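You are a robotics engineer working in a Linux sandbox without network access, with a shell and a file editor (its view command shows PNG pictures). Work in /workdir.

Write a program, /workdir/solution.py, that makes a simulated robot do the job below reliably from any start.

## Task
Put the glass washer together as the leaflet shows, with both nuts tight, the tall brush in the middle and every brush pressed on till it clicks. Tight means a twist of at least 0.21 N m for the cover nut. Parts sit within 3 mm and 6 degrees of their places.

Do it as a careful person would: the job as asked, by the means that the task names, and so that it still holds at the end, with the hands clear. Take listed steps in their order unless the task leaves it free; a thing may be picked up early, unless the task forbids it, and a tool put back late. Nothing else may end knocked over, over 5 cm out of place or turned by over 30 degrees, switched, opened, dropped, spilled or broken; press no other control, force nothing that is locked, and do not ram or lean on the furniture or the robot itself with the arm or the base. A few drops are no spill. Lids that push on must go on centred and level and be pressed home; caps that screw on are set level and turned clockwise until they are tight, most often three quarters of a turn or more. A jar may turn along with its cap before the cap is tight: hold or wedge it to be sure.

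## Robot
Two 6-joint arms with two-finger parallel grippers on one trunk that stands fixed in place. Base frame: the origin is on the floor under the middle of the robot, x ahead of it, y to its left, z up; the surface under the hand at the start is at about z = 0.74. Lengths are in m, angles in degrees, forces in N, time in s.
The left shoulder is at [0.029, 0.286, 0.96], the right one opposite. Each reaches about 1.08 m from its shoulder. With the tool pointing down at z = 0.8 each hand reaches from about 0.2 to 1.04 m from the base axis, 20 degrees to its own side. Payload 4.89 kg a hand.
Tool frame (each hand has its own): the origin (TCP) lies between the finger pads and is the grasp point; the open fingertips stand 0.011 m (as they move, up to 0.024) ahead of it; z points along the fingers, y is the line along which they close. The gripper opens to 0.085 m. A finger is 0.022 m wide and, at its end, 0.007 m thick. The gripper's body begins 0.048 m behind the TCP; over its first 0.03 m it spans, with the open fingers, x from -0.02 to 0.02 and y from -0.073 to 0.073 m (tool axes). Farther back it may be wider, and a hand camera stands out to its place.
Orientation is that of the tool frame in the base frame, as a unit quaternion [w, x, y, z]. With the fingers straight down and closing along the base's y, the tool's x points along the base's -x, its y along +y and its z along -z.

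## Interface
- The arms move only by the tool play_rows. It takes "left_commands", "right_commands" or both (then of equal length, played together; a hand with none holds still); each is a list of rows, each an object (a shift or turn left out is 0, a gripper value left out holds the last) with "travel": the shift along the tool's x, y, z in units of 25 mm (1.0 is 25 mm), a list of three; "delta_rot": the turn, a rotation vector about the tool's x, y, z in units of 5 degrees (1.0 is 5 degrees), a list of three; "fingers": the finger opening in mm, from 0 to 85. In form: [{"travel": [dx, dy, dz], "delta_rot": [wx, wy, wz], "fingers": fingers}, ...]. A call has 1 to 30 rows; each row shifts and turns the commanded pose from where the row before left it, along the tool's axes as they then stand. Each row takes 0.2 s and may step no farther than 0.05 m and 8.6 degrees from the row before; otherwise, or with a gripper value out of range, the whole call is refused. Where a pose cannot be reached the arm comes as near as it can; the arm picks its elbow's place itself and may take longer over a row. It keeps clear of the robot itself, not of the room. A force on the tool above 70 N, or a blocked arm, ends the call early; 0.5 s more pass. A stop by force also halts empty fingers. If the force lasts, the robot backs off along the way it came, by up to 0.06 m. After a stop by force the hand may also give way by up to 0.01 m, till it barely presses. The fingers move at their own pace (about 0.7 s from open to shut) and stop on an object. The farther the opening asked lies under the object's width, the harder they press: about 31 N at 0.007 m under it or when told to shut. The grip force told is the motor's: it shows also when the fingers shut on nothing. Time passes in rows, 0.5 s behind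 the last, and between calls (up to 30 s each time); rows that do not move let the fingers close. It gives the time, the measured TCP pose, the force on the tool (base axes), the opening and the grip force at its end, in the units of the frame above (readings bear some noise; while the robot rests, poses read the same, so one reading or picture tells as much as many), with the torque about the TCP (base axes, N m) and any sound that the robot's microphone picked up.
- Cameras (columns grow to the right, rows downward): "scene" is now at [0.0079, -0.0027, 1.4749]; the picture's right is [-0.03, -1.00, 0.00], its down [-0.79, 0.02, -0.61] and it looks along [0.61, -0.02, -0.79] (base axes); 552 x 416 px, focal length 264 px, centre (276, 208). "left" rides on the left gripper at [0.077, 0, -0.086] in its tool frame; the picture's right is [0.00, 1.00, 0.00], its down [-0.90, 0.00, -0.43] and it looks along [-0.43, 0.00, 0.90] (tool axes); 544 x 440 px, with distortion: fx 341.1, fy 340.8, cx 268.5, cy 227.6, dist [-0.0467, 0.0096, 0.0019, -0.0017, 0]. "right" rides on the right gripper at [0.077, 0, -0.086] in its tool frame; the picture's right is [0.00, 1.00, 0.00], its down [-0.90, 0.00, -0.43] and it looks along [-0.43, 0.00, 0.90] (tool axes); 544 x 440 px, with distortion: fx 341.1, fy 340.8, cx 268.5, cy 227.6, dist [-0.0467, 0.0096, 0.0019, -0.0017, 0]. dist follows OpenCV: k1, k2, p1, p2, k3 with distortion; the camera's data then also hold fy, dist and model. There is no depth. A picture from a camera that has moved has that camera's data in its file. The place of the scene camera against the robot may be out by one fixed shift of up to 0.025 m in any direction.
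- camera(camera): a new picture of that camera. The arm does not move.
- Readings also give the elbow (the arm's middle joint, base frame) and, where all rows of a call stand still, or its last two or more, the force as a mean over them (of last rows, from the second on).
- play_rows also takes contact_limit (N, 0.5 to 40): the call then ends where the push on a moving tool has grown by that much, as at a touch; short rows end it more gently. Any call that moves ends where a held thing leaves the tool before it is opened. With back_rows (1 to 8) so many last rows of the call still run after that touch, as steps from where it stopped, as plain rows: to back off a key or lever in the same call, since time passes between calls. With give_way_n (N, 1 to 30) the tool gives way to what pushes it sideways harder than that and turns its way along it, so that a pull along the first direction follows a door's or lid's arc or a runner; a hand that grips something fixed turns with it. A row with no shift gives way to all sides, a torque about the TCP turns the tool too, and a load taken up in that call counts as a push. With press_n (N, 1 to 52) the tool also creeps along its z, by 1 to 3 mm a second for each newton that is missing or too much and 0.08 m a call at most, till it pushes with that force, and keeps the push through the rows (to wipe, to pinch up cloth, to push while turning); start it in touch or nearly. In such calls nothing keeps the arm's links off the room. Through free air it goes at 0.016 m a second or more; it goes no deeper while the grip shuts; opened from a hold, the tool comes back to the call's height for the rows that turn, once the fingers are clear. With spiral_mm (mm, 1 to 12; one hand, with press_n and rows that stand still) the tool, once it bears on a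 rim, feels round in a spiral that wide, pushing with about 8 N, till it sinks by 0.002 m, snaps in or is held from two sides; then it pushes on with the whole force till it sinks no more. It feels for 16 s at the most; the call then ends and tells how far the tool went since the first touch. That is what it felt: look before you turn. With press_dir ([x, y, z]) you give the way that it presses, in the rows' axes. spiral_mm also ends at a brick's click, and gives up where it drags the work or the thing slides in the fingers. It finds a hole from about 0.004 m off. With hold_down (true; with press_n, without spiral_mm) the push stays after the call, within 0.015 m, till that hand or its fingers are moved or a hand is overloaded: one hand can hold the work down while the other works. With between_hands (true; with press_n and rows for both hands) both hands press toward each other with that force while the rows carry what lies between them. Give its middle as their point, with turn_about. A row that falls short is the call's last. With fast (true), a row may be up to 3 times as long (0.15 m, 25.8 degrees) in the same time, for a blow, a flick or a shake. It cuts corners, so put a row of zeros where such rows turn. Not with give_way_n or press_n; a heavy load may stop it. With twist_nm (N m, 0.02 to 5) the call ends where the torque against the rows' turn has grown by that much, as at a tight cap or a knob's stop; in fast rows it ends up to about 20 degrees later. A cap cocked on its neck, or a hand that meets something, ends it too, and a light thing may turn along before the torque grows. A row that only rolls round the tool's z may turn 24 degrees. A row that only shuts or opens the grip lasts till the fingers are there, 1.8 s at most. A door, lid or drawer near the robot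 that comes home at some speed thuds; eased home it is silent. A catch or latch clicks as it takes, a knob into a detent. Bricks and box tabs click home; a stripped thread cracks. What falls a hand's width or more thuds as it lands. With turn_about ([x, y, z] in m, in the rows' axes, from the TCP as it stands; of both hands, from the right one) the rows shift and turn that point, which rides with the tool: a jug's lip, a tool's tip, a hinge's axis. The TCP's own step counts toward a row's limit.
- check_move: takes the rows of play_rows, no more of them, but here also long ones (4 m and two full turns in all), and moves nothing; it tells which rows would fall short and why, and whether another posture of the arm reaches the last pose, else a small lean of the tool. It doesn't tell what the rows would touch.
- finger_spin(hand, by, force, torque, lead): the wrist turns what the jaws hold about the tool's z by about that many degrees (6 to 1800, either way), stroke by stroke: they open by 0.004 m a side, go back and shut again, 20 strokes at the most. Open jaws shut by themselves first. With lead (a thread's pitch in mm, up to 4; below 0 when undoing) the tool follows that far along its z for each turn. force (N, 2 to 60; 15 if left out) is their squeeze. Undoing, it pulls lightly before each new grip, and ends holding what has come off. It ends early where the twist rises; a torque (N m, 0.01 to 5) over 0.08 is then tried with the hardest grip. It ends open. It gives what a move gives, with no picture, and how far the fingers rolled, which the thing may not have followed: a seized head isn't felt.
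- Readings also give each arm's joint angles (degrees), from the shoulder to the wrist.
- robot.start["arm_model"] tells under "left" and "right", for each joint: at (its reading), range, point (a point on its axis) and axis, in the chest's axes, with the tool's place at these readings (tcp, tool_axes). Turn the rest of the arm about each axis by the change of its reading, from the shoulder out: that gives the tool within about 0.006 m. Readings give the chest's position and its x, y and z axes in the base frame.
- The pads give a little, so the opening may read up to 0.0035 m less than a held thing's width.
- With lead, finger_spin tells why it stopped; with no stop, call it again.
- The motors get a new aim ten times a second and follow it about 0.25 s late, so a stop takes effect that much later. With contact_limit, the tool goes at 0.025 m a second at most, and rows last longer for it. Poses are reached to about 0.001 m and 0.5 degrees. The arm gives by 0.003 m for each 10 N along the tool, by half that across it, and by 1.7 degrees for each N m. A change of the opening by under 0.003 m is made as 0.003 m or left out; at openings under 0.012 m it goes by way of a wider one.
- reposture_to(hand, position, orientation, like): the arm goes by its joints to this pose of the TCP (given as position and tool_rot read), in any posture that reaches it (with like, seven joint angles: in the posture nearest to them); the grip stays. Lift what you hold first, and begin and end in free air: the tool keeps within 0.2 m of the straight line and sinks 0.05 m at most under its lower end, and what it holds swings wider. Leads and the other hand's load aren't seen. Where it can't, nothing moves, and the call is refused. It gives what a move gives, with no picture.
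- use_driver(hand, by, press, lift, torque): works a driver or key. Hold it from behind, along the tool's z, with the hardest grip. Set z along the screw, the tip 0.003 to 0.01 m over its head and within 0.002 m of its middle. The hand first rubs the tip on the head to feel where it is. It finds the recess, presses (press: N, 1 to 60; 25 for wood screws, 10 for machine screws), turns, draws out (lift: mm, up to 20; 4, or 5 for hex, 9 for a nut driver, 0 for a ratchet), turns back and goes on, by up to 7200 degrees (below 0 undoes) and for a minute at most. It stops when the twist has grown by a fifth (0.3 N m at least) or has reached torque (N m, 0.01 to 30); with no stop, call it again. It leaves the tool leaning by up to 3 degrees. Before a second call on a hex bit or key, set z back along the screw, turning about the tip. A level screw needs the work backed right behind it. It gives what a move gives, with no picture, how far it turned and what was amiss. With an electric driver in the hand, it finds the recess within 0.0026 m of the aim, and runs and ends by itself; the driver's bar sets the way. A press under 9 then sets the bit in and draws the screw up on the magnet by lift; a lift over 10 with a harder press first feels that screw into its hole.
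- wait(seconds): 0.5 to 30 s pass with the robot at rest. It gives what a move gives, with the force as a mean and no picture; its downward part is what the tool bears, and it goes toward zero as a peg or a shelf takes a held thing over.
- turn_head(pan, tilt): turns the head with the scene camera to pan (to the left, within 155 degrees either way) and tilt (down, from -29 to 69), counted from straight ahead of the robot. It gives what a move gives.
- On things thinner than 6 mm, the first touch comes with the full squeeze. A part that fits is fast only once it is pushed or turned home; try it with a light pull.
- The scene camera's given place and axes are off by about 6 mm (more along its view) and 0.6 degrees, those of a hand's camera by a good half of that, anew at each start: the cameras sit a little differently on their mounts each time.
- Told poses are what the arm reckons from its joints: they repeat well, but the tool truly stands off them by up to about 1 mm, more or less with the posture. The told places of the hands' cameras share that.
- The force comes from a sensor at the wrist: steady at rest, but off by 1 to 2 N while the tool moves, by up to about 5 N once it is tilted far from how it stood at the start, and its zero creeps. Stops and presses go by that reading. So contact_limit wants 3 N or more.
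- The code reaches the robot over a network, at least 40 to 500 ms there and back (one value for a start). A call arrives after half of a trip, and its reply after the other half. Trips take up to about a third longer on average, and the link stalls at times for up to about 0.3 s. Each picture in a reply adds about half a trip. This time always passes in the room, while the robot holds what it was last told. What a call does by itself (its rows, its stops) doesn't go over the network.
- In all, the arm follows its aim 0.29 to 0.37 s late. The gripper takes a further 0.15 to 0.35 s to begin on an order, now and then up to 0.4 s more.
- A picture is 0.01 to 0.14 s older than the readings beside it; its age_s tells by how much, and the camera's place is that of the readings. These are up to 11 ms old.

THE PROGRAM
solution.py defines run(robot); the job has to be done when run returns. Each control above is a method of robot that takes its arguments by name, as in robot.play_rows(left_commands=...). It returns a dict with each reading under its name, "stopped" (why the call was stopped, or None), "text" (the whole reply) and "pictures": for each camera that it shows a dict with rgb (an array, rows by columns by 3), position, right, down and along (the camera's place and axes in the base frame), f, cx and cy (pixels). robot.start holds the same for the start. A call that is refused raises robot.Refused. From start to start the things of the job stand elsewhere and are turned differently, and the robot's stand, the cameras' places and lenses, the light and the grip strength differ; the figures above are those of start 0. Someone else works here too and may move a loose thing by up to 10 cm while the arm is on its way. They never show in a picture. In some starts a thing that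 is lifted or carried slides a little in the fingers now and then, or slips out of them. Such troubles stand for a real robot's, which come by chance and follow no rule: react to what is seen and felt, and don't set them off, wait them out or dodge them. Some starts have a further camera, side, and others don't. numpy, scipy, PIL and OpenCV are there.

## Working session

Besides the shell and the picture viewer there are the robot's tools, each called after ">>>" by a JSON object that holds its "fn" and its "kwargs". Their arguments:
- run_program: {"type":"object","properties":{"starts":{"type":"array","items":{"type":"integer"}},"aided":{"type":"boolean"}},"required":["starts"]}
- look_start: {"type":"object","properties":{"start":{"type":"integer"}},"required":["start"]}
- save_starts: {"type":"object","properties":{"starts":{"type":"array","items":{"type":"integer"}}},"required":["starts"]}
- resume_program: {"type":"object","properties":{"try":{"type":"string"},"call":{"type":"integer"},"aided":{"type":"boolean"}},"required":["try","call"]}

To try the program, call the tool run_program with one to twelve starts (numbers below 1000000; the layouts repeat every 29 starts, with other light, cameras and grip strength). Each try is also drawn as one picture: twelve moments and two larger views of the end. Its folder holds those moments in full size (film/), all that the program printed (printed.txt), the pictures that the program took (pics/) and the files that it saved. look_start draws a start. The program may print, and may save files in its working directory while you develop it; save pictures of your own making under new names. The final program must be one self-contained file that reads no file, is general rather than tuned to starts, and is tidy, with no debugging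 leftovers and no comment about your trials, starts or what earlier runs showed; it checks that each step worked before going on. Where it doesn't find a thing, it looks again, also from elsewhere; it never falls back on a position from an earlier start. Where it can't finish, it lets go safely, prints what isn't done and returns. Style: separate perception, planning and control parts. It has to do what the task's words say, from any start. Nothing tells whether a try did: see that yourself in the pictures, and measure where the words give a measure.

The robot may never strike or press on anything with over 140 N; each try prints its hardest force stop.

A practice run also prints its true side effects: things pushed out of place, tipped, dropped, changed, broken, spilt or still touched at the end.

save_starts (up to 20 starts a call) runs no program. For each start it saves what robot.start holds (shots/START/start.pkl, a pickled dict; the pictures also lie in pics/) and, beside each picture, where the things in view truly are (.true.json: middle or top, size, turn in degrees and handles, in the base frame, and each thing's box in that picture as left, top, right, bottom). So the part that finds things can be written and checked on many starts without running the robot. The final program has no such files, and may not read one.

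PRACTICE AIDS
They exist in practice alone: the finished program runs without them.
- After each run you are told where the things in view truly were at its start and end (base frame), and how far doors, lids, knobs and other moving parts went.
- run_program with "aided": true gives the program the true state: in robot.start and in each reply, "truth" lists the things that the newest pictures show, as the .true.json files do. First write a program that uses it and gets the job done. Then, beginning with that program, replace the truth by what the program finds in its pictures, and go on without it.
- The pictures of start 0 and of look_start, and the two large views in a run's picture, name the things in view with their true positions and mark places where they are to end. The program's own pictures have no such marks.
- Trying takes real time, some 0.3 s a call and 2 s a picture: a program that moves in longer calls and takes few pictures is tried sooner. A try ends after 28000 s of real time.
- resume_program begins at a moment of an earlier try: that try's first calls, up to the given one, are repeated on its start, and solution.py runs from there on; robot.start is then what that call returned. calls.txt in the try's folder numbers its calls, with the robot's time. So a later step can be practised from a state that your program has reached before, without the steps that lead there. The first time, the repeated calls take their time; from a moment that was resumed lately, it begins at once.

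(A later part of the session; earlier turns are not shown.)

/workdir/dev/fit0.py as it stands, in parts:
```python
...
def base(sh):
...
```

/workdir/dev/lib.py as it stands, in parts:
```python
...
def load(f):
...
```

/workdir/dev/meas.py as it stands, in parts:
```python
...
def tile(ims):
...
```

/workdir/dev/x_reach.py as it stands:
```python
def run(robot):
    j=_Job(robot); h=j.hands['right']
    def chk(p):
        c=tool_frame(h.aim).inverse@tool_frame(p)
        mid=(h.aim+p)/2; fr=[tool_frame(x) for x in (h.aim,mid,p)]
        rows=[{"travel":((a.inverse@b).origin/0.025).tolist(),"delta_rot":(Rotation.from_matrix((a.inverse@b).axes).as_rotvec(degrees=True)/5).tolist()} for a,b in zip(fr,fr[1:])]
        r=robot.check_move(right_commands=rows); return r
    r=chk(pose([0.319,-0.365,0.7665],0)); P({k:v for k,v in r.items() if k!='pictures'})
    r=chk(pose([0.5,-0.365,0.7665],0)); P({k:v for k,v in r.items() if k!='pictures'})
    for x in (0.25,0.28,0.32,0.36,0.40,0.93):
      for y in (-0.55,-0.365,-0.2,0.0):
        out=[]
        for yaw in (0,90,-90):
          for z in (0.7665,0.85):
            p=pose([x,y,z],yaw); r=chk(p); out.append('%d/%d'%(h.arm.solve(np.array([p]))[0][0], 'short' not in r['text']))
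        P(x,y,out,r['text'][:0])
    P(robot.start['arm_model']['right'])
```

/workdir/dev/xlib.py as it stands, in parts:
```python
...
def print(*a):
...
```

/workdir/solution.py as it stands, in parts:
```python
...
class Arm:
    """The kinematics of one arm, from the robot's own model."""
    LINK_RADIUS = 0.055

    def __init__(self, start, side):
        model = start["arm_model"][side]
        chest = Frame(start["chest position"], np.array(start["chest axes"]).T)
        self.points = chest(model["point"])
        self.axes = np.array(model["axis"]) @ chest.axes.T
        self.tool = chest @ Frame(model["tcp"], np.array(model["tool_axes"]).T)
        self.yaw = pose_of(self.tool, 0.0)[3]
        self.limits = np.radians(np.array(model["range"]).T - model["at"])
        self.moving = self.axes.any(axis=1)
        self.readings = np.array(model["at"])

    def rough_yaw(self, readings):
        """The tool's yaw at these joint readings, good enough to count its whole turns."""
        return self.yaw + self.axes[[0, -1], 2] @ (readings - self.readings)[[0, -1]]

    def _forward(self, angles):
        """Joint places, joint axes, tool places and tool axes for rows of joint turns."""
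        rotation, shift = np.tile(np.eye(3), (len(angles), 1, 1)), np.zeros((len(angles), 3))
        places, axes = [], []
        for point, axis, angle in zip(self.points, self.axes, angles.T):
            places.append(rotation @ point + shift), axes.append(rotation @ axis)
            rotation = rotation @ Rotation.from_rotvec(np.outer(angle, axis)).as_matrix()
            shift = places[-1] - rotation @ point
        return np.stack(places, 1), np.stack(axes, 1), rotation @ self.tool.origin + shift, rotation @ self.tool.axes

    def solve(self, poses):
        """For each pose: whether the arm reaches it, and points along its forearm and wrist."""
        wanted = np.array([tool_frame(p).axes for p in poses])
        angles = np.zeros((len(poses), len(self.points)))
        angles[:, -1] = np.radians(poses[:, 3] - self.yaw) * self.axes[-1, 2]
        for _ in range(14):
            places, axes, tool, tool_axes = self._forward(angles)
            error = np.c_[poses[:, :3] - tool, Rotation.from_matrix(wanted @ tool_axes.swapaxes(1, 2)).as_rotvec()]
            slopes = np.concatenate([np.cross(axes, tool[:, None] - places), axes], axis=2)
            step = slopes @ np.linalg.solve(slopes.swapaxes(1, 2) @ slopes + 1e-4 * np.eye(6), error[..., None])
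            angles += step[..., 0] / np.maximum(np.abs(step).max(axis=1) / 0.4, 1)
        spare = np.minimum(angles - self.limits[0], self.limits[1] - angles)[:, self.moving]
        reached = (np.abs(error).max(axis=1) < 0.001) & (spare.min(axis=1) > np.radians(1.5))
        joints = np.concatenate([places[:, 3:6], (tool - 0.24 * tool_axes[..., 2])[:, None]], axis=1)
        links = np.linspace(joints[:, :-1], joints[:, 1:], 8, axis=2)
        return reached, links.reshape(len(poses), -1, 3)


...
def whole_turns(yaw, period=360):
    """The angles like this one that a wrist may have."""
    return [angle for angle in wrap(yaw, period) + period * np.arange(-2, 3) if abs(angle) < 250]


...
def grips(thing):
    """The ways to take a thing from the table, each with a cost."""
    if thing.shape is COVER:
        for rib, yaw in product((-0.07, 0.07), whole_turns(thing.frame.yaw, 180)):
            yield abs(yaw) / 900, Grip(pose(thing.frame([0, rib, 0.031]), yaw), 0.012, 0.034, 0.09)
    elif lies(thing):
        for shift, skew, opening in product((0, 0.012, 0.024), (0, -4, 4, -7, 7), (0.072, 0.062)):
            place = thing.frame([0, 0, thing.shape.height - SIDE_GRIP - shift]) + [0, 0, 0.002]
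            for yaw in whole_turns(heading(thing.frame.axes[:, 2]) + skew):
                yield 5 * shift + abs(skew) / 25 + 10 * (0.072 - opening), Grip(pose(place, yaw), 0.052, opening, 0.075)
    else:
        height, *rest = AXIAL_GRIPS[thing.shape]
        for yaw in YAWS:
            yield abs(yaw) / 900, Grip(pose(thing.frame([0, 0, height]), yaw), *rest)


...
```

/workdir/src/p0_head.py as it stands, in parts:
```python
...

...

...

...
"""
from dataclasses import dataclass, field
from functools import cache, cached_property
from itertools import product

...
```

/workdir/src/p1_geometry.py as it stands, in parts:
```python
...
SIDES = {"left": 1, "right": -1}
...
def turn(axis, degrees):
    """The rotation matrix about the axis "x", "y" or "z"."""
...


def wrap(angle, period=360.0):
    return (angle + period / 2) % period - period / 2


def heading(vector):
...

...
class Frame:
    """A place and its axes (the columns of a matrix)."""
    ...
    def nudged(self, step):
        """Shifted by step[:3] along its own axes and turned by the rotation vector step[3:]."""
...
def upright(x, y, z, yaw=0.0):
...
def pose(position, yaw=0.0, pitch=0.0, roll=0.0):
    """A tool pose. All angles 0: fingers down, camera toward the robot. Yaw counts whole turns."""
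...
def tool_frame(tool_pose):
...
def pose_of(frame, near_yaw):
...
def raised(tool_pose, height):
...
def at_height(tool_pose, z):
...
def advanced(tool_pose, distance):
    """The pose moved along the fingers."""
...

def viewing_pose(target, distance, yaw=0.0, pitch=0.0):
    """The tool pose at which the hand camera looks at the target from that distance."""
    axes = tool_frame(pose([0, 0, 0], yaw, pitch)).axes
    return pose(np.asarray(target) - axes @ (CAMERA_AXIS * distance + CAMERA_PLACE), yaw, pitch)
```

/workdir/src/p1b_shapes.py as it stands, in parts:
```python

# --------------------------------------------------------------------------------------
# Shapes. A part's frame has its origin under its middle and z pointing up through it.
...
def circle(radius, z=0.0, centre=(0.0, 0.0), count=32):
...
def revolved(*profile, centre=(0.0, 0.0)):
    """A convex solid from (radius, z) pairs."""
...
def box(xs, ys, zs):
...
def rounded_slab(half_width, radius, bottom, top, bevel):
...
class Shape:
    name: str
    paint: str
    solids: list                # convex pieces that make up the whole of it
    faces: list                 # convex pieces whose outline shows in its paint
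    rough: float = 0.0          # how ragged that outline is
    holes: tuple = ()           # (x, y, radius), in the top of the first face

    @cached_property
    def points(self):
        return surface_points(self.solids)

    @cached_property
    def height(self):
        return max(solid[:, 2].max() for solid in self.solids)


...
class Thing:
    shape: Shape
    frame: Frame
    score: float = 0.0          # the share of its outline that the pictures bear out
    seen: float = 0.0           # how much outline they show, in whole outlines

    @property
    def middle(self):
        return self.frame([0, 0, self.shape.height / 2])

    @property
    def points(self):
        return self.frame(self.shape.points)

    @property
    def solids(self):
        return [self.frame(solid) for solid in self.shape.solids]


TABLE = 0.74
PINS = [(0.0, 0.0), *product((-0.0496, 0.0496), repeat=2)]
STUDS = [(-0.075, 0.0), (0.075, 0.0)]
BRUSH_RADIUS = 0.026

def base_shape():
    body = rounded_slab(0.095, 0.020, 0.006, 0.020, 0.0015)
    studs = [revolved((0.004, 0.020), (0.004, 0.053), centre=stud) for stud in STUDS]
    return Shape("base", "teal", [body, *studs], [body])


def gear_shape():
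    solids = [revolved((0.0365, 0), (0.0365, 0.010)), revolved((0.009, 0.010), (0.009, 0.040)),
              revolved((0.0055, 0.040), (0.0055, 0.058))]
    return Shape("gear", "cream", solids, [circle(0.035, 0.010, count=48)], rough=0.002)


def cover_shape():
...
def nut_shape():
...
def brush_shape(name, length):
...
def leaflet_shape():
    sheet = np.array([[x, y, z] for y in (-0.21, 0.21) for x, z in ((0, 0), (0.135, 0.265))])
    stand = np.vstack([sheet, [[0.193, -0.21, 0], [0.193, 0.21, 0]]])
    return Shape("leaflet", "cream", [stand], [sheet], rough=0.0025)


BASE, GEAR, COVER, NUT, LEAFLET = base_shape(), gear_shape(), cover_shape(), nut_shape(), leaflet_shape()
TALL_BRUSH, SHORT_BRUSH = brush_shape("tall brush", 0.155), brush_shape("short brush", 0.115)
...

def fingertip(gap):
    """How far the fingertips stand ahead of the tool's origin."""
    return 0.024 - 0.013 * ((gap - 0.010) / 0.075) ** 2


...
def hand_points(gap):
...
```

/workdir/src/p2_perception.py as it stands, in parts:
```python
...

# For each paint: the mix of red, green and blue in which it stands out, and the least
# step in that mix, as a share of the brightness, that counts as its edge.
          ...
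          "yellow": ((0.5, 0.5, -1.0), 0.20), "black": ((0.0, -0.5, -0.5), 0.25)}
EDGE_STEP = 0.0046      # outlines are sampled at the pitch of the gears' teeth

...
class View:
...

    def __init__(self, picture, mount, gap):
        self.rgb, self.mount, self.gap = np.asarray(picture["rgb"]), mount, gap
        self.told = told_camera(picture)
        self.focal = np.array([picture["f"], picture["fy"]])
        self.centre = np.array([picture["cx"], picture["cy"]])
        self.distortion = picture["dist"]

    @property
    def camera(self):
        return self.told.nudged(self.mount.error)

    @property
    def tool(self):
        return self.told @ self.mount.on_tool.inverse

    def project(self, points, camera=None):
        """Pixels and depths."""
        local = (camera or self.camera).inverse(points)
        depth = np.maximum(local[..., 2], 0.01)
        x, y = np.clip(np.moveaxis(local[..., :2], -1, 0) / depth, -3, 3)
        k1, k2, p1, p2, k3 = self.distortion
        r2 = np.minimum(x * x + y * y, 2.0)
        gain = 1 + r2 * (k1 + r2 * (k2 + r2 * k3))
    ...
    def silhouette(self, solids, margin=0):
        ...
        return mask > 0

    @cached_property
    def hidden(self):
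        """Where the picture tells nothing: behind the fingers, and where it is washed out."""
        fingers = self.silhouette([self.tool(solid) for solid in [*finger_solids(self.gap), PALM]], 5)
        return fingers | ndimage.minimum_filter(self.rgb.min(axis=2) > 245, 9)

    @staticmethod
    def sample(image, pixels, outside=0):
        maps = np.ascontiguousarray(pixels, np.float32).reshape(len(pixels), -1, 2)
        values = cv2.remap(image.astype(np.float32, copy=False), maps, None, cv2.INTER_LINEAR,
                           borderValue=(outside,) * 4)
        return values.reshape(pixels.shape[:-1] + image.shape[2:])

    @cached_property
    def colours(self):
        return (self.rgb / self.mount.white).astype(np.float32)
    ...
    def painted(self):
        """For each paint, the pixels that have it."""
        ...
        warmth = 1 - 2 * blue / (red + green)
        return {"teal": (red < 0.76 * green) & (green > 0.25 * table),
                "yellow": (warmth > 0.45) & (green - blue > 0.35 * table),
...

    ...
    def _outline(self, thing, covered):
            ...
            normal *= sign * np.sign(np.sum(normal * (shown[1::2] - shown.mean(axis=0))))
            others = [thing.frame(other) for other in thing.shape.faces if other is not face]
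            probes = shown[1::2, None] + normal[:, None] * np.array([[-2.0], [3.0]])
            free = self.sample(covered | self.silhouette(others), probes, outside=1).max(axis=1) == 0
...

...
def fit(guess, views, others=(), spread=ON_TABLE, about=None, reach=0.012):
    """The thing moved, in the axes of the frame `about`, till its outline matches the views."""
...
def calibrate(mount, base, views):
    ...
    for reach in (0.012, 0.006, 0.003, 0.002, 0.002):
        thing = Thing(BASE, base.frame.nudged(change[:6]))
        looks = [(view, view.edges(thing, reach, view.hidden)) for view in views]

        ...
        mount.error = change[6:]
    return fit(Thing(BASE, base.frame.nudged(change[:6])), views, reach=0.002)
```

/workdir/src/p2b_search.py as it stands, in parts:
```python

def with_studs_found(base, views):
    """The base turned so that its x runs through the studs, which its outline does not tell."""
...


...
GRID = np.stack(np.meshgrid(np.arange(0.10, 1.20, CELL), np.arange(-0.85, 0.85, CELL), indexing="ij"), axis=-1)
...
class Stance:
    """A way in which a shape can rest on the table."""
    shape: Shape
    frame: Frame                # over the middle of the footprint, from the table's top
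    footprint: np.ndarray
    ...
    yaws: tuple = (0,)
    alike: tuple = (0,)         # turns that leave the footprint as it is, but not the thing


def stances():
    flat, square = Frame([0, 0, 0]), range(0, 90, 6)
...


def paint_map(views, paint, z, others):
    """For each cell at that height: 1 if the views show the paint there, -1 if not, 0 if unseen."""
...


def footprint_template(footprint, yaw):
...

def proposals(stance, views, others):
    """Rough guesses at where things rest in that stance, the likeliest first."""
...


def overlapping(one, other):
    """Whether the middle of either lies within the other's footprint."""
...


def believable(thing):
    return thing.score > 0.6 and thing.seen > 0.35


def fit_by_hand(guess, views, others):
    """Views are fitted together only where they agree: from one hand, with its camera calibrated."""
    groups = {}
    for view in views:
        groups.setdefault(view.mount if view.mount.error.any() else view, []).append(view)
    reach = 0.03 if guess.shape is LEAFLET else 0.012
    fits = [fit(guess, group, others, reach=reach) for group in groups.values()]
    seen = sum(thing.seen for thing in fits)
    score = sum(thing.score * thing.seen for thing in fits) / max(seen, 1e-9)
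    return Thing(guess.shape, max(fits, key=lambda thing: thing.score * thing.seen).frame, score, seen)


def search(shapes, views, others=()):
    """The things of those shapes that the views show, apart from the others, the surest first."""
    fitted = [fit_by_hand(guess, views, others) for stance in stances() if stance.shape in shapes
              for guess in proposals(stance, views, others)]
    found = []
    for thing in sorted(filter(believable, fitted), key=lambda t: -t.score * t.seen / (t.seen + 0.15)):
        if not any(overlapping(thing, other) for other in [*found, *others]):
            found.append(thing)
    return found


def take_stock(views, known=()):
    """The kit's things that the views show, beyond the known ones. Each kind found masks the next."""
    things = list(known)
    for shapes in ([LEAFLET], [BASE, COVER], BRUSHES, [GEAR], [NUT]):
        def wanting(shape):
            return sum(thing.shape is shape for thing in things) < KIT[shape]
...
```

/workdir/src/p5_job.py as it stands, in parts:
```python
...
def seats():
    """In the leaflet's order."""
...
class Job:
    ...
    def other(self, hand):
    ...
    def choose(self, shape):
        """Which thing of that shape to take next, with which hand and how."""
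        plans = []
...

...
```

```bash
cd /workdir; cp -r src src_v1; cp -r dev dev_v1
python - <<'EOF'
import re
p='src/p0_head.py'; s=open(p).read()
s=s.replace('from dataclasses import dataclass, field\n','import re\nfrom collections import Counter\nfrom contextlib import suppress\nfrom dataclasses import dataclass, field, replace\n')
open(p,'w').write(s)

p='src/p1_geometry.py'; s=open(p).read()
s=s.replace('''def viewing_pose(''','''def alike(poses, other):
    """Whether poses are much the same as the other one."""
    return np.linalg.norm((poses - other) / [0.04, 0.04, 0.04, 50, 10, 10], axis=-1) < 1


def viewing_pose(''')
s=s.rstrip('\n')+'\n'
open(p,'w').write(s)

p='src/p1b_shapes.py'; s=open(p).read()
s='\n\n'+s.lstrip('\n')
s=s.replace('''    holes: tuple = ()           # (x, y, radius), in the top of the first face
''','''    holes: tuple = ()           # (x, y, radius), in the top of the first face
    screens: tuple = ()         # convex pieces that hide the outline
''')
s=s.replace('''    @property
    def points(self):
        return self.frame(self.shape.points)
''','''    @property
    def lies(self):
        return abs(self.frame.tilt - 90) < 45

    @property
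    def points(self):
        return self.frame(self.shape.points)
''')
a=s.index('def base_shape'); b=s.index('def gear_shape')
s=s[:a]+s[b:]
s=s.replace('return Shape("leaflet", "cream"','return Shape("leaflet", "paper"')
a=s.index('BASE, GEAR, COVER'); b=s.index('def fingertip')
s=s[:a]+'''GEAR, COVER, NUT, LEAFLET = gear_shape(), cover_shape(), nut_shape(), leaflet_shape()
TALL_BRUSH, SHORT_BRUSH = brush_shape("tall brush", 0.155), brush_shape("short brush", 0.115)
BRUSHES = (TALL_BRUSH, SHORT_BRUSH)
LIFTED_GEAR = replace(GEAR, faces=[circle(0.0357, 0.0095, count=48)])   # the flanks of its teeth are lit


@dataclass(eq=False)
class Seat:
    """Where a part belongs, in the base's frame."""
    shape: Shape
    name: str
    frame: Frame


SEATS = [*(Seat(GEAR, f"gear {n}", upright(*pin, 0.020)) for n, pin in enumerate(PINS, 1)),
         Seat(COVER, "the cover", upright(0, 0, 0.032)),
         *(Seat(NUT, f"nut {n}", upright(*stud, 0.036)) for n, stud in enumerate(STUDS, 1)),
         Seat(TALL_BRUSH, "the tall brush", upright(*PINS[0], 0.060)),
         *(Seat(SHORT_BRUSH, f"short brush {n}", upright(*pin, 0.060)) for n, pin in enumerate(PINS[1:], 1))]


@cache
def washer_shape(seats=()):
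    """The base with parts on these seats."""
    body = rounded_slab(0.095, 0.020, 0.006, 0.020, 0.0015)
    studs = [revolved((0.004, 0.020), (0.004, 0.053), centre=stud) for stud in STUDS]
    parts = [Thing(seat.shape, seat.frame) for seat in seats]
    plates = [part.solids[0] for part in parts if part.shape is COVER]
    screens = [solid for part in parts if part.shape is not COVER for solid in part.solids]
    solids = [body, *studs, *(solid for part in parts for solid in part.solids)]
    return Shape("washer", "teal", solids, [body, *plates], screens=tuple(screens))


'''+s[b:]
open(p,'w').write(s)

p='src/p2_perception.py'; s=open(p).read()
a=s.index('# For each paint'); b=s.index('EDGE_STEP =')
s=s[:a]+'''# For each paint, in the order in which they are looked for: the mix of red, green and blue in which
# it stands out, and the least step in that mix, as a share of the brightness, that counts as its edge.
PAINTS = {"paper": ((0.0, 1.0, 0.0), 0.05), "teal": ((-1.0, 0.5, 0.5), 0.12), "black": ((0.0, -0.5, -0.5), 0.25),
          "cream": ((0.0, 1.0, 0.0), 0.05), "yellow": ((0.5, 0.5, -1.0), 0.10)}
'''+s[b:]
a=s.index('        return {"teal": (red'); b=s.index('    @staticmethod\n    def _level')
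s=s[:a]+'''        lightness = np.where(red > table, red / table + 2 * np.maximum(warmth, 0), 0)
        return {"paper": (lightness > 1.27) & (warmth < 0.3),
                "teal": (red < 0.76 * green) & (green > 0.25 * table),
                "black": green + blue < 0.9 * table,
                "cream": (lightness > 1.13) & (warmth < 0.24),
                "yellow": (warmth > 0.24) & (green - blue > 0.22 * table)}

'''+s[b:]
s=s.replace('''            others = [thing.frame(other) for other in thing.shape.faces if other is not face]
''','''            others = [thing.frame(other) for other in [*thing.shape.faces, *thing.shape.screens] if other is not face]
''')
s=s.replace('thing = Thing(BASE, base.frame.nudged(change[:6]))','thing = Thing(base.shape, base.frame.nudged(change[:6]))')
s=s.replace('return fit(Thing(BASE, base.frame.nudged','return fit(Thing(base.shape, base.frame.nudged')
a=s.index('def with_studs_found')
s=s[:a]+'''def turn_to_studs(base, views):
    """The turn, none or a quarter, that lays the base's x through its studs. Its outline does not tell."""
    def steel_share(quarter):
        tips = (base.frame @ quarter)([[x, y, z] for x, y in STUDS for z in (0.049, 0.051, 0.053)])
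        votes = []
        for view in views:
            pixels = view.project(tips)[0]
            on_base = view.silhouette(base.solids[:1]) & ~view.hidden
            votes += list(view.sample(view.painted["teal"], pixels)[view.sample(on_base, pixels) == 1] < 0.5)
        return np.mean(votes) if votes else 0.5
    return max((upright(0, 0, 0), upright(0, 0, 0, 90)), key=steel_share)
'''
open(p,'w').write(s)

p='src/p2b_search.py'; s=open(p).read()
s=s.replace('''    shape: Shape
    frame: Frame                # over''','''    frame: Frame                # over''')
s=s.replace("alike: tuple = (0,)         # turns that leave the footprint as it is, but not the thing","twins: tuple = (0,)         # turns that leave the footprint as it is, but not the thing")
a=s.index('def stances'); b=s.index('def paint_map')
s=s[:a]+'''def stances(shape):
    flat, square = Frame([0, 0, 0]), range(0, 90, 6)
    if shape is LEAFLET:
        yield Stance(Frame([-0.006, 0, 0]), box((-0.004, 0.004), (-0.21, 0.21), [0]), 0.0, range(-40, 41, 2))
    elif shape is COVER:
        yield Stance(flat, shape.faces[0], 0.004, square, (0, 90))
    elif shape is GEAR:
        yield Stance(flat, circle(0.034), 0.010)
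    elif shape is NUT:
        yield Stance(flat, circle(0.014), 0.012)
    elif shape in BRUSHES:
        lying = Frame([-shape.height / 2, 0, BRUSH_RADIUS], turn("y", 90))
        footprint = box((0.005 - shape.height / 2, shape.height / 2 - 0.005), (-0.025, 0.025), [0])
        yield Stance(lying, footprint, BRUSH_RADIUS, range(0, 180, 12), (0, 180))
        yield Stance(flat, circle(0.024), 0.45 * shape.height)
    else:
        yield Stance(flat, shape.faces[0], shape.faces[-1][:, 2].mean(), square)


'''+s[b:]
a=s.index('def proposals'); b=s.index('def overlapping')
s=s[:a]+'''def proposals(shape, count, views, others):
    """Rough guesses at where that many things of the shape rest, and a few more."""
    for stance in stances(shape):
        evidence = paint_map(views, shape.paint, TABLE + stance.level, others)
        matches = np.array([cv2.filter2D(evidence, -1, footprint_template(stance.footprint, yaw),
                                         borderType=cv2.BORDER_CONSTANT) for yaw in stance.yaws])
        best = matches.max(axis=0)
        peaks = np.argwhere((best > 0.3) & (best == ndimage.maximum_filter(best, 9)))
        for i, j in sorted(peaks, key=lambda peak: -best[tuple(peak)])[:count + 5]:
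            for extra in stance.twins:
                place = upright(*GRID[i, j], TABLE, stance.yaws[matches[:, i, j].argmax()] + extra)
                yield Thing(shape, place @ stance.frame)


'''+s[b:]
a=s.index('def believable')
s=s[:a]+'''def fit_by_hand(guess, views, others):
    """Views are fitted together only where they agree: from one hand, with its camera calibrated."""
    exact, groups = guess.shape is not LEAFLET, {}
    for view in views:
        groups.setdefault(view.mount if exact and view.mount.error.any() else view, []).append(view)
    fits = [fit(guess, group, others, reach=0.012 if exact else 0.03) for group in groups.values()]
    seen = sum(thing.seen for thing in fits)
    score = sum(thing.score * thing.seen for thing in fits) / max(seen, 1e-9)
    return Thing(guess.shape, max(fits, key=lambda thing: thing.score * thing.seen).frame, score, seen)


def search(wanted, views, known=(), hints=()):
    """The things that the views show beside the known ones, of each shape as many as are wanted at most.

    Hints are further guesses to try. What is found in one paint masks the search in the next.
    """
    found = []
    for paint in PAINTS:
        others, shapes = [*known, *found], [shape for shape in wanted if shape.paint == paint]
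        guesses = [hint for hint in hints if hint.shape in shapes]
        guesses += [guess for shape in shapes for guess in proposals(shape, wanted[shape], views, others)]
        fits = [fit_by_hand(guess, views, others) for guess in guesses]
        for thing in sorted(fits, key=lambda thing: -thing.score * thing.seen / (thing.seen + 0.15)):
            wanting = sum(other.shape is thing.shape for other in found) < wanted[thing.shape]
            if wanting and thing.shows(0.6, 0.35) and not any(overlapping(thing, other) for other in [*known, *found]):
                found.append(thing)
    return found
'''
open(p,'w').write(s)

p='src/p1b_shapes.py'; s=open(p).read()
s=s.replace('''    @property
    def middle(self):''','''    def shows(self, score, seen):
        return self.score > score and self.seen > seen

    @property
    def middle(self):''')
open(p,'w').write(s)
EOF
python - <<'EOF'
import pickle,glob
d=pickle.load(open(glob.glob('/workdir/runs/012*/data.pkl')[0],'rb')); print(d.keys(), d['shots'][0].keys())
EOF
grep -rn "right_position\|left_position" runs/00[5-9]*/printed.txt | head -2 | cut -c1-300; cat dev/xlib.py | head -30 | cut -c1-200
```

```text
dict_keys(['shots', 'things', 'start']) dict_keys(['tag', 'side', 'pic', 'gap', 'truth', 'pose'])
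import numpy as np, cv2, pickle, time
from scipy.spatial.transform import Rotation as Rot
np.set_printoptions(suppress=True, precision=4, linewidth=160)
def q2R(q): return Rot.from_quat([q[1],q[2],q[3],q[0]]).as_matrix()
def R2q(R):
    x,y,z,w=Rot.from_matrix(R).as_quat(); return [float(w),float(x),float(y),float(z)]
def Rz(a): return Rot.from_euler('z',a,degrees=True).as_matrix()
def Ry(a): return Rot.from_euler('y',a,degrees=True).as_matrix()
def Rx(a): return Rot.from_euler('x',a,degrees=True).as_matrix()
DOWN=np.diag([-1.,1,-1])
CAM=np.array([0.077,0,-0.086])
LOG=open('log.txt','w')
def print(*a):
    LOG.write(' '.join(str(b) for b in a)+'\n'); LOG.flush()
def extra(r):
    return {k:v for k,v in r.items() if v is not None and not k.startswith(('left_','right_','chest','head','pictures','truth','text','left joints','right joints','stopped in','clock'))}
BL=np.array([0.5714,-0.0462,0.74]); YL=-112.47
BR=np.array([0.5712,-0.0451,0.74]); YR=-112.82
def onbase(h,u,v,z): return (BL if h=='left' else BR)+Rz(YL if h=='left' else YR)@np.array([u,v,z])
def TR(yaw,pitch=0): return Rz(yaw)@Ry(-pitch)@DOWN
class X:
    def __init__(s,robot):
        s.r=robot; s.last=robot.start; s.cmd={h:s.pose(h) for h in('left','right')}
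    def pose(s,h): return np.array(s.last[h+'_position']),q2R(s.last[h+'_tool_rot'])
    def rep(s,h,tag=''):
        r=s.last; print(tag,np.array(r[h+'_position']),'F',r[h+'_force'],'T',r[h+'_wrist_torque'],'gap',r[h+'_finger_gap'],r[h+'_grasp_force'],'t',r['clock'],extra(r) or '')
    def truth(s,name):
        print([(t['centre'],t['yaw'],t['tilt'],t['foot_top_z']) for t in s.last['truth'] if name in t['name']])
    def rows(s,p0,R0,p1,R1,step=0.045,rstep=8):
        rv=Rot.from_matrix(R0.T@R1).as_rotvec()Traceback (most recent call last):
  File "<stdin>", line 94, in <module>
ValueError: substring not found
```

```bash
cd /workdir; grep -n "def calibrate\|def with_studs\|def fit(" src/*.py; diff -q src src_v1; tail -5 src/p2_perception.py
```

```text
src/p2_perception.py:216:def fit(guess, views, others=(), spread=ON_TABLE, about=None, reach=0.012):
src/p2_perception.py:238:def calibrate(mount, base, views):
src/p2b_search.py:3:def with_studs_found(base, views):
Files src/p0_head.py and src_v1/p0_head.py differ
Files src/p1_geometry.py and src_v1/p1_geometry.py differ
Files src/p1b_shapes.py and src_v1/p1b_shapes.py differ
            return np.concatenate([misfit(view, edges, base.frame.nudged(trial[:6]), view.told.nudged(trial[6:]))
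                                   for view, edges in looks if edges is not None])
        change = robust_step(residuals, change, spread, max(1.0, reach / 0.003))
        mount.error = change[6:]
    return fit(Thing(BASE, base.frame.nudged(change[:6])), views, reach=0.002)
```

```bash
cd /workdir
python - <<'EOF'
p='src/p2_perception.py'; s=open(p).read()
a=s.index('# For each paint'); b=s.index('EDGE_STEP =')
s=s[:a]+'''# For each paint, in the order in which they are looked for: the mix of red, green and blue in which
# it stands out, and the least step in that mix, as a share of the brightness, that counts as its edge.
PAINTS = {"paper": ((0.0, 1.0, 0.0), 0.05), "teal": ((-1.0, 0.5, 0.5), 0.12), "black": ((0.0, -0.5, -0.5), 0.25),
          "cream": ((0.0, 1.0, 0.0), 0.05), "yellow": ((0.5, 0.5, -1.0), 0.10)}
'''+s[b:]
a=s.index('        return {"teal": (red'); b=s.index('    @staticmethod\n    def _level')
s=s[:a]+'''        lightness = np.where(red > table, red / table + 2 * np.maximum(warmth, 0), 0)
        return {"paper": (lightness > 1.27) & (warmth < 0.3),
                "teal": (red < 0.76 * green) & (green > 0.25 * table),
                "black": green + blue < 0.9 * table,
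                "cream": (lightness > 1.13) & (warmth < 0.24),
                "yellow": (warmth > 0.24) & (green - blue > 0.22 * table)}

'''+s[b:]
s=s.replace('''            others = [thing.frame(other) for other in thing.shape.faces if other is not face]
''','''            others = [thing.frame(other) for other in [*thing.shape.faces, *thing.shape.screens] if other is not face]
''')
s=s.replace('thing = Thing(BASE, base.frame.nudged(change[:6]))','thing = Thing(base.shape, base.frame.nudged(change[:6]))')
s=s.replace('return fit(Thing(BASE, base.frame.nudged','return fit(Thing(base.shape, base.frame.nudged')
s=s.rstrip('\n')+'''


def turn_to_studs(base, views):
    """The turn, none or a quarter, that lays the base's x through its studs. Its outline does not tell."""
    def steel_share(quarter):
        tips = (base.frame @ quarter)([[x, y, z] for x, y in STUDS for z in (0.049, 0.051, 0.053)])
        votes = []
        for view in views:
            pixels = view.project(tips)[0]
            on_base = view.silhouette(base.solids[:1]) & ~view.hidden
            votes += list(view.sample(view.painted["teal"], pixels)[view.sample(on_base, pixels) == 1] < 0.5)
        return np.mean(votes) if votes else 0.5
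    return max((upright(0, 0, 0), upright(0, 0, 0, 90)), key=steel_share)
'''
open(p,'w').write(s)

p='src/p2b_search.py'; s=open(p).read()
s='\n\n'+s[s.index('# ------'):]
s=s.replace('''    shape: Shape
    frame: Frame                # over''','''    frame: Frame                # over''')
s=s.replace("alike: tuple = (0,)  ","twins: tuple = (0,)  ")
a=s.index('def stances'); b=s.index('def paint_map')
s=s[:a]+'''def stances(shape):
    flat, square = Frame([0, 0, 0]), range(0, 90, 6)
    if shape is LEAFLET:
        yield Stance(Frame([-0.006, 0, 0]), box((-0.004, 0.004), (-0.21, 0.21), [0]), 0.0, range(-40, 41, 2))
    elif shape is COVER:
        yield Stance(flat, shape.faces[0], 0.004, square, (0, 90))
    elif shape is GEAR:
        yield Stance(flat, circle(0.034), 0.010)
    elif shape is NUT:
        yield Stance(flat, circle(0.014), 0.012)
    elif shape in BRUSHES:
        lying = Frame([-shape.height / 2, 0, BRUSH_RADIUS], turn("y", 90))
        footprint = box((0.005 - shape.height / 2, shape.height / 2 - 0.005), (-0.025, 0.025), [0])
        yield Stance(lying, footprint, BRUSH_RADIUS, range(0, 180, 12), (0, 180))
        yield Stance(flat, circle(0.024), 0.45 * shape.height)
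    else:
        yield Stance(flat, shape.faces[0], shape.faces[-1][:, 2].max() - 0.004, square)


'''+s[b:]
a=s.index('def proposals'); b=s.index('def overlapping')
s=s[:a]+'''def proposals(shape, count, views, others):
    """Rough guesses at where that many things of the shape rest, and a few more."""
    for stance in stances(shape):
        evidence = paint_map(views, shape.paint, TABLE + stance.level, others)
        matches = np.array([cv2.filter2D(evidence, -1, footprint_template(stance.footprint, yaw),
                                         borderType=cv2.BORDER_CONSTANT) for yaw in stance.yaws])
        best = matches.max(axis=0)
        peaks = np.argwhere((best > 0.3) & (best == ndimage.maximum_filter(best, 9)))
        for i, j in sorted(peaks, key=lambda peak: -best[tuple(peak)])[:count + 5]:
            for extra in stance.twins:
                place = upright(*GRID[i, j], TABLE, stance.yaws[matches[:, i, j].argmax()] + extra)
                yield Thing(shape, place @ stance.frame)


'''+s[b:]
a=s.index('def believable')
s=s[:a]+'''def fit_by_hand(guess, views, others):
    """Views are fitted together only where they agree: from one hand, with its camera calibrated."""
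    exact, groups = guess.shape is not LEAFLET, {}
    for view in views:
        groups.setdefault(view.mount if exact and view.mount.error.any() else view, []).append(view)
    fits = [fit(guess, group, others, reach=0.012 if exact else 0.03) for group in groups.values()]
    seen = sum(thing.seen for thing in fits)
    score = sum(thing.score * thing.seen for thing in fits) / max(seen, 1e-9)
    return Thing(guess.shape, max(fits, key=lambda thing: thing.score * thing.seen).frame, score, seen)


def search(wanted, views, known=(), hints=()):
    """The things that the views show beside the known ones, of each shape as many as are wanted at most.

    Hints are further guesses to try. What is found in one paint masks the search in the next.
    """
    found = []
    for paint in PAINTS:
        others, shapes = [*known, *found], [shape for shape in wanted if shape.paint == paint]
        guesses = [hint for hint in hints if hint.shape in shapes]
        guesses += [guess for shape in shapes for guess in proposals(shape, wanted[shape], views, others)]
        fits = [fit_by_hand(guess, views, others) for guess in guesses]
        for thing in sorted(fits, key=lambda thing: -thing.score * thing.seen / (thing.seen + 0.15)):
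            wanting = sum(other.shape is thing.shape for other in found) < wanted[thing.shape]
            if wanting and thing.shows(0.6, 0.35) and not any(overlapping(thing, other) for other in [*known, *found]):
                found.append(thing)
    return found
'''
open(p,'w').write(s)

p='src/p1b_shapes.py'; s=open(p).read()
s=s.replace('''    @property
    def middle(self):''','''    def shows(self, score, seen):
        return self.score > score and self.seen > seen

    @property
    def middle(self):''')
s=s.replace("def washer_shape(seats=()):","def washer_shape(*seats):")
open(p,'w').write(s)
EOF
cat > src/p3_planning.py <<'EOF'


# ======================================================================================
# Planning
# ======================================================================================

class Arm:
    """The kinematics of one arm, from the robot's own model."""
    LINK_RADIUS = 0.055
    SPARE = np.radians(6.5)     # the joints keep this far from the ends of their ranges

    def __init__(self, start, side):
        model = start["arm_model"][side]
        chest = Frame(start["chest position"], np.array(start["chest axes"]).T)
        self.points = chest(model["point"])
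        self.axes = np.array(model["axis"]) @ chest.axes.T
        self.tool = chest @ Frame(model["tcp"], np.array(model["tool_axes"]).T)
        self.yaw = pose_of(self.tool, 0.0)[3]
        self.limits = np.radians(np.array(model["range"]).T - model["at"])
        self.moving = self.axes.any(axis=1)
        self.readings = np.array(model["at"])
        self.refused = []       # poses that the robot could not reach after all

    def rough_yaw(self, readings):
        """The tool's yaw at these joint readings, good enough to count its whole turns."""
        return self.yaw + self.axes[[0, -1], 2] @ (readings - self.readings)[[0, -1]]

    def _forward(self, angles):
        """Joint places, joint axes, tool places and tool axes for rows of joint turns."""
        rotation, shift = np.tile(np.eye(3), (len(angles), 1, 1)), np.zeros((len(angles), 3))
        places, axes = [], []
        for point, axis, angle in zip(self.points, self.axes, angles.T):
            places.append(rotation @ point + shift)
            axes.append(rotation @ axis)
            rotation = rotation @ Rotation.from_rotvec(np.outer(angle, axis)).as_matrix()
            shift = places[-1] - rotation @ point
        return np.stack(places, 1), np.stack(axes, 1), rotation @ self.tool.origin + shift, rotation @ self.tool.axes

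    def solve(self, poses):
        """For each pose: whether the arm reaches it, and points along its forearm and wrist."""
        wanted = np.array([tool_frame(p).axes for p in poses])
        angles = np.zeros((len(poses), len(self.points)))
        angles[:, -1] = np.radians(poses[:, 3] - self.yaw) * self.axes[-1, 2]
        for _ in range(14):
            places, axes, tool, tool_axes = self._forward(angles)
            error = np.c_[poses[:, :3] - tool, Rotation.from_matrix(wanted @ tool_axes.swapaxes(1, 2)).as_rotvec()]
            slopes = np.concatenate([np.cross(axes, tool[:, None] - places), axes], axis=2)
            step = slopes @ np.linalg.solve(slopes.swapaxes(1, 2) @ slopes + 1e-4 * np.eye(6), error[..., None])
            angles += step[..., 0] / np.maximum(np.abs(step).max(axis=1) / 0.4, 1)
        spare = np.minimum(angles - self.limits[0], self.limits[1] - angles)[:, self.moving]
        reached = (np.abs(error).max(axis=1) < 0.001) & (spare.min(axis=1) > self.SPARE)
        for refused in self.refused:
            reached &= ~alike(poses, refused)
        joints = np.concatenate([places[:, 3:6], (tool - 0.24 * tool_axes[..., 2])[:, None]], axis=1)
        links = np.linspace(joints[:, :-1], joints[:, 1:], 8, axis=2)
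        return reached, links.reshape(len(poses), -1, 3)


def body_of(gap, load=None):
    """Points on the hand and on its load, in the tool's frame."""
    hand = hand_points(round(gap, 3))
    return hand if load is None else np.vstack([hand, load.points[::3]])


def inland(point):
    """Whether what falls there stays on the table and within reach."""
    return 0.33 < point[0] < 0.85 and abs(point[1]) < 0.55


def ways(start, goal, height_cost):
    """Waypoints up, across and down, straight or by one corner, the cheapest first."""
    corners = np.vstack([circle(radius, centre=goal[:2], count=12) for radius in (0.2, 0.3)])
    options = []
    for z in np.arange(min(start[2], goal[2]), 1.25, 0.025):
        first, last = at_height(start, max(start[2], z)), at_height(goal, max(goal[2], z))
        options.append((z, [start, first, last, goal]))
        for corner in filter(inland, corners):
            before, after = (np.linalg.norm(corner[:2] - end[:2]) for end in (start, goal))
            via = np.r_[corner[:2], (first + (last - first) * before / (before + after))[2:]]
            options.append((z, [start, first, via, last, goal]))

    def cost(option):
        z, way = option
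        return np.linalg.norm(np.diff(way, axis=0)[:, :3], axis=1).sum() + height_cost * z + 0.05 * len(way)
    return [way for _, way in sorted(options, key=cost)]


def poses_along(way, shift, angle):
    """Poses after the first waypoint, no farther apart than that. Each leg has one at least."""
    poses = []
    for start, end in zip(way, way[1:]):
        count = max(np.linalg.norm(end[:3] - start[:3]) / shift, np.abs(end[3:] - start[3:]).sum() / angle, 1)
        poses += list(np.linspace(start, end, int(np.ceil(count)) + 1)[1:])
    return np.array(poses)


class Space:
    """The room that an arm has among some points."""
    AMPLE, CLEAR = 0.03, 0.022

    def __init__(self, arm, points):
        self.arm, self.tree = arm, cKDTree(points)

    def _distance(self, points, limit=AMPLE):
        return np.minimum(self.tree.query(points, distance_upper_bound=limit)[0], limit).min(axis=-1)

    def _arm_room(self, poses):
        reached, links = self.arm.solve(poses)
        return reached, self._distance(links, self.AMPLE + Arm.LINK_RADIUS) - Arm.LINK_RADIUS

    def room(self, poses, body):
        """How near the arm and the body on its tool come to a point at these poses; -1 if out of reach."""
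        reached, arm_room = self._arm_room(np.array(poses))
        return min(*arm_room, *(self._distance(tool_frame(p)(body)) for p in poses)) if reached.all() else -1.0

    def best(self, options):
        """Of (cost, poses, body, choice) options, the choice with the best balance of room and cost."""
        best, best_merit = None, -np.inf
        for cost, poses, body, choice in sorted(options, key=lambda option: option[0]):
            if -cost <= best_merit:
                break
            room = self.room(poses, body)
            merit = min(room / 0.015 - 1, 0) - cost
            if room > 0.002 and merit > best_merit:
                best, best_merit = choice, merit
        return best, best_merit

    def _risk(self, poses, needs, body, limit):
        """Grows with the room that is lacking along the poses. Not worked out beyond the limit."""
        risk = 0.0
        for tool_pose, need in zip(poses[::-1], needs[::-1]):
            risk += (max(need - self._distance(tool_frame(tool_pose)(body)), 0) / 0.016) ** 2
            if risk >= limit:
                return risk
        reached, arm_room = self._arm_room(poses)
        under_way = np.linalg.norm(poses[:, :3] - poses[0, :3], axis=1) > 0.05
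        return risk + np.sum(under_way & ~reached) + np.sum((np.maximum(needs - arm_room, 0) / 0.016) ** 2)

    def route(self, start, goal, body, height_cost):
        """The cheapest way that is clear, else the one most nearly so, else None.

        Near its ends a way needs no more room than those have themselves.
        """
        ends = np.array([start, goal])
        end_rooms = np.minimum([self._distance(tool_frame(end)(body)) for end in ends], self._arm_room(ends)[1])
        best, least = None, 1.0
        for way in ways(start, goal, height_cost):
            poses = poses_along(way, 0.02, 12)
            away = np.linalg.norm(poses[:, None, :2] - ends[:, :2], axis=2)
            needs = np.minimum((end_rooms - 0.002 + 0.15 * away).min(axis=1), self.CLEAR)
            risk = self._risk(poses, needs, body, least)
            if risk < least:
                best, least = way[1:], risk
            if least < 0.05:
                break
        return best


# --------------------------------------------------------------------------------------
# Grips
# --------------------------------------------------------------------------------------

@dataclass
class Handling:
    """How a kind of part is held and put on."""
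    width: float        # between the pads
    height: float       # of the grip from above, over the part's foot
    opening: float      # of the fingers on their way to it
    release: float      # of the fingers as they leave it on the washer
    entry: float        # this far above its seat, it meets the tip of its pin, stud or shaft
    rest: float         # it has gone on once it is less than this above its seat
    play: tuple         # how it may move between the fingers: shifts, then turns in radians


HANDLING = {GEAR: Handling(0.018, 0.037, 0.040, 0.036, 0.021, 0.007, (0.004, 0.001, 0.004, 0, 0, 0)),
            COVER: Handling(0.012, 0.031, 0.034, 0.030, 0.046, 0.008, (0.003, 0.001, 0.004, 0.02, 0.02, 0.02)),
            NUT: Handling(0.029, 0.0265, 0.046, 0.044, 0.017, 0.012, (0.003, 0.001, 0.003, 0, 0, 0)),
            **{brush: Handling(0.052, brush.height - 0.022, 0.072, 0.066, 0.018, 0.009,
                               (0.0005, 0.0005, 0.0015, 0.005, 0.005, 0)) for brush in BRUSHES}}
SIDE_PLAY = (0.004, 0, 0.004, 0, 0.03, 0)
SIDE_GRIP = 0.070       # a lying brush is taken this far from its top, which leaves the top free
YAWS = np.arange(-195, 196, 15)


@dataclass
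class Grip:
    """How a hand takes a thing: it comes along its fingers from `approach` away."""
    pose: np.ndarray
    opening: float
    approach: float

    @property
    def above(self):
        return advanced(self.pose, -self.approach)

    @property
    def way(self):
        return np.linspace(self.pose, self.above, 4)


def whole_turns(yaw, period=360):
    """The angles like this one that a wrist may have."""
    return [angle for angle in wrap(yaw, period) + period * np.arange(-2, 3) if abs(angle) < 250]


def grips(thing):
    """The ways to take a thing from the table, each with a cost."""
    handling = HANDLING[thing.shape]
    if thing.shape is COVER:
        for rib, yaw in product((-0.07, 0.07), whole_turns(thing.frame.yaw, 180)):
            yield abs(yaw) / 900, Grip(pose(thing.frame([0, rib, handling.height]), yaw), handling.opening, 0.09)
    elif thing.lies:
        leans = ((0, 0), (12, 0), (-12, 0), (0, 12), (0, -12))
        for shift, skew, lean, less in product((0, 0.012, 0.024), (0, -4, 4, -7, 7), leans, (0, 0.010)):
            place = thing.frame([0, 0, thing.shape.height - SIDE_GRIP - shift]) + [0, 0, 0.002]
            cost = 5 * shift + abs(skew) / 25 + 0.6 * any(lean) + 10 * less
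            for yaw in whole_turns(heading(thing.frame.axes[:, 2]) + skew):
                yield cost, Grip(pose(place, yaw, *lean), handling.opening - less, 0.075)
    else:
        for yaw in YAWS:
            yield abs(yaw) / 900, Grip(pose(thing.frame([0, 0, handling.height]), yaw), handling.opening, 0.06)


def between_pads(load):
    """A brush that is held by its side, set midway between the pads and along them."""
    axis = load.frame.axes[:, 2]
    axes = swung(axis, axis * [1, 0, 1]) @ load.frame.axes
    return Thing(load.shape, Frame(load.frame.origin * [1, 0, 1], axes))


def held_by_top(shape):
    return Thing(shape, Frame([0, 0, HANDLING[shape].height], turn("y", 180)))


def posing(load, target, yaw, pitch=0.0, roll=0.0):
    """The tool pose, near those angles, that brings the load, given in the tool's frame, to the target."""
    axes = tool_frame(pose([0, 0, 0], yaw, pitch, roll)).axes
    axes = swung(axes @ load.frame.axes[:, 2], target.axes[:, 2]) @ axes
    if load.shape is COVER:
        axes = turn("z", wrap(target.yaw - heading(axes @ load.frame.axes[:, 0]), 180)) @ axes
    return pose_of(Frame(target.origin - axes @ load.frame.origin, axes), yaw)


def taking_pose(side, brush):
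    """Where that hand takes a brush by its top, which the other hand holds slanting up toward it."""
    swing = heading(brush.frame.axes[:, 2]) - 90 * SIDES[side]
    return posing(held_by_top(brush.shape), brush.frame, swing, 0, -45 * SIDES[side])


# --------------------------------------------------------------------------------------
# The scene
# --------------------------------------------------------------------------------------

TABLE_TOP = box(np.arange(0.2, 1.1, 0.01), np.arange(-0.75, 0.75, 0.01), [TABLE])


class Scene:
    """What stands where, and which moves of the hands fit among it."""
    HANDOVER_GAP, HANDOVER_APPROACH = 0.080, 0.08

    def __init__(self):
        self.loose = []         # the things on the table, but for the washer
        self.base = {}          # the washer's frame as each arm reckons it
        self.filled = []        # the seats that have their part
        self.failed = []        # the poses of grips that came to nothing

    def washer_shape(self, but=None):
        return washer_shape(*(seat for seat in self.filled if seat is not but))

    def washer(self, hand, but=None):
        return Thing(self.washer_shape(but), self.base[hand.side])

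    def things(self, hand, but=None):
        washer = [self.washer(hand, but)] if self.base else []
        return [*washer, *(thing for thing in self.loose if thing is not but)]

    def stock(self):
        """How many things of each shape should be on the table."""
        return Counter([LEAFLET, self.washer_shape(), *(seat.shape for seat in SEATS if seat not in self.filled)])

    def move_washer(self, hand, frame):
        """Takes note that, as this hand reckons, the washer now stands there."""
        self.base = self.base or dict.fromkeys(SIDES, frame)
        old = self.base[hand.side]
        change = upright(*frame.origin, old.yaw + wrap(frame.yaw - old.yaw, 90)) @ old.inverse
        self.base = {side: change @ base for side, base in self.base.items()}

    def seat_frame(self, hand, seat):
        return self.base[hand.side] @ seat.frame

    def space(self, hand, but=None, above=TABLE, further=()):
        points = np.vstack([np.zeros((0, 3)), *(thing.points for thing in self.things(hand, but)), *further])
        return Space(hand.arm, points[points[:, 2] >= above])

    def plan_route(self, hand, other, goal, gap):
        """A load is carried low, so that it comes to no harm if it falls."""
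        space = self.space(hand, further=[TABLE_TOP, tool_frame(other.aim)(body_of(other.gap, other.load))])
        return space.route(hand.aim, goal, body_of(gap, hand.load), 8.0 if hand.load else 0.1)

    def plan_grip(self, hand, thing, like=None):
        """The best grip for that hand, and its merit; `like` is one to keep to if it still serves."""
        options = []
        for cost, grip in grips(thing):
            cost += 0.5 * sum(alike(grip.pose, failed) for failed in self.failed)
            cost += 0 if like is None else np.abs(grip.pose - like.pose) @ [2, 2, 0, 0.01, 0.01, 0.01]
            if thing.shape is not COVER or self._can_place(hand, thing, grip):
                options.append((cost, grip.way, body_of(grip.opening), grip))
        return self.space(hand, thing).best(options)

    def _can_place(self, hand, thing, grip):
        load = Thing(thing.shape, tool_frame(grip.pose).inverse @ thing.frame)
        return self.plan_placing(hand, load, grip.pose[3], thing)[0] is not None

    def plan_pick(self, hands, shape):
        """Which thing of that shape to take next, with which hand and how."""
        plans = []
        for thing, hand in product([thing for thing in self.loose if thing.shape is shape], hands):
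            grip, merit = self.plan_grip(hand, thing)
            across = max(-SIDES[hand.side] * thing.middle[1], -0.05)
            plans.append((merit - 3 * across - 0.2 * np.linalg.norm(hand.aim[:2] - thing.middle[:2]), thing, hand, grip))
        for _, thing, hand, grip in sorted(plans, key=lambda plan: -plan[0]):
            if grip and (thing.lies or self._can_place(hand, thing, grip)):
                return thing, hand, grip
        return None

    def plan_placing(self, hand, load, near_yaw, but=None):
        """The free seat for the load and the yaw at which the hand best sets it there, and their merit."""
        seats = [seat for seat in SEATS if seat.shape is load.shape and seat not in self.filled]
        options = []
        for seat in seats if self.filled else seats[:1]:
            place = self.seat_frame(hand, seat)
            for yaw in whole_turns(posing(load, place, 0.0)[3], 180) if load.shape is COVER else YAWS:
                way = [raised(posing(load, place, yaw), height) for height in (0, 0.03, 0.06)]
                options.append(((abs(yaw - near_yaw) + abs(yaw)) / 900, way, body_of(HANDLING[load.shape].release), (seat, yaw)))
        return self.space(hand, but, TABLE + seats[0].frame.origin[2] + 0.002).best(options)

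    def plan_tightening(self, hands, seat):
        """A hand, the first if it serves, and its pose round the nut, where it has room to turn."""
        plans = []
        for rank, hand in enumerate(hands):
            place = self.seat_frame(hand, seat)([0, 0, HANDLING[NUT].height + 0.0025])
            options = [(rank / 4 + abs(yaw - 15) / 900, [pose(place, yaw + by) for by in range(-185, 16, 25)],
                        body_of(HANDLING[NUT].opening), (hand, pose(place, yaw))) for yaw in YAWS]
            plans.append(self.space(hand, seat, TABLE + seat.frame.origin[2] + 0.002).best(options))
        return max(plans, key=lambda plan: plan[1])[0]

    def plan_handover(self, giver, taker):
        """The giver's pose at a free spot low over the table, with the brush slanting up toward the taker."""
        def cost(spot):
            x, y, lift, swing = spot
            way = sum(np.linalg.norm(end[:2] - [x, y]) for end in (giver.aim, self.base[taker.side].origin))
            return way + abs(x - 0.58) + abs(y) + 8 * lift + abs(swing) / 150

        spaces = [self.space(hand, further=[TABLE_TOP]) for hand in (giver, taker)]
        bodies = body_of(self.HANDOVER_GAP, giver.load), body_of(self.HANDOVER_GAP)
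        spots = product(np.arange(0.42, 0.8, 0.04), np.arange(-0.36, 0.37, 0.04), (0, 0.05, 0.12, 0.22), (0, -30, 30))
        for x, y, lift, swing in sorted(spots, key=cost):
            yaw = swing - 90 * SIDES[giver.side]
            brush = Thing(giver.load.shape, upright(x, y, TABLE + 0.045 + lift, yaw) @ Frame([0, 0, 0], turn("y", 45)))
            poses = posing(giver.load, brush.frame, yaw, 45), taking_pose(taker.side, brush)
            if all(space.room([p, advanced(p, -self.HANDOVER_APPROACH)], body) > Space.CLEAR
                   for space, p, body in zip(spaces, poses, bodies)):
                apart = Space(taker.arm, tool_frame(poses[0])(body_of(self.HANDOVER_GAP))).room(poses[1:], bodies[1])
                return poses[0] if apart > 0.004 else None
        return None

    def plan_put_down(self, hand):
        """The pose that sets the load on the table at a free spot nearby, rather toward the middle."""
        options, body = [], body_of(HANDLING[hand.load.shape].opening, hand.load)
        z = TABLE - tool_frame(pose([0, 0, 0]))(hand.load.points)[:, 2].min()
        for x, y in product(np.arange(0.38, 0.82, 0.03), np.arange(-0.51, 0.52, 0.03)):
            spot = pose([x, y, z], hand.aim[3])
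            cost = np.linalg.norm(spot[:2] - hand.aim[:2]) + 0.7 * np.hypot(x - 0.58, y)
            options.append((cost, [spot, raised(spot, 0.04)], body, spot))
        return self.space(hand).best(options)[0]
EOF
python - <<'EOF'
p='/workdir/src/p1_geometry.py'; s=open(p).read()
s=s.replace('''def wrap(''','''def swung(start, end):
    """The least rotation that turns one direction into another."""
    return Rotation.align_vectors([end], [start])[0].as_matrix()


def wrap(''')
open(p,'w').write(s)
EOF
```

```text
(no output)
```

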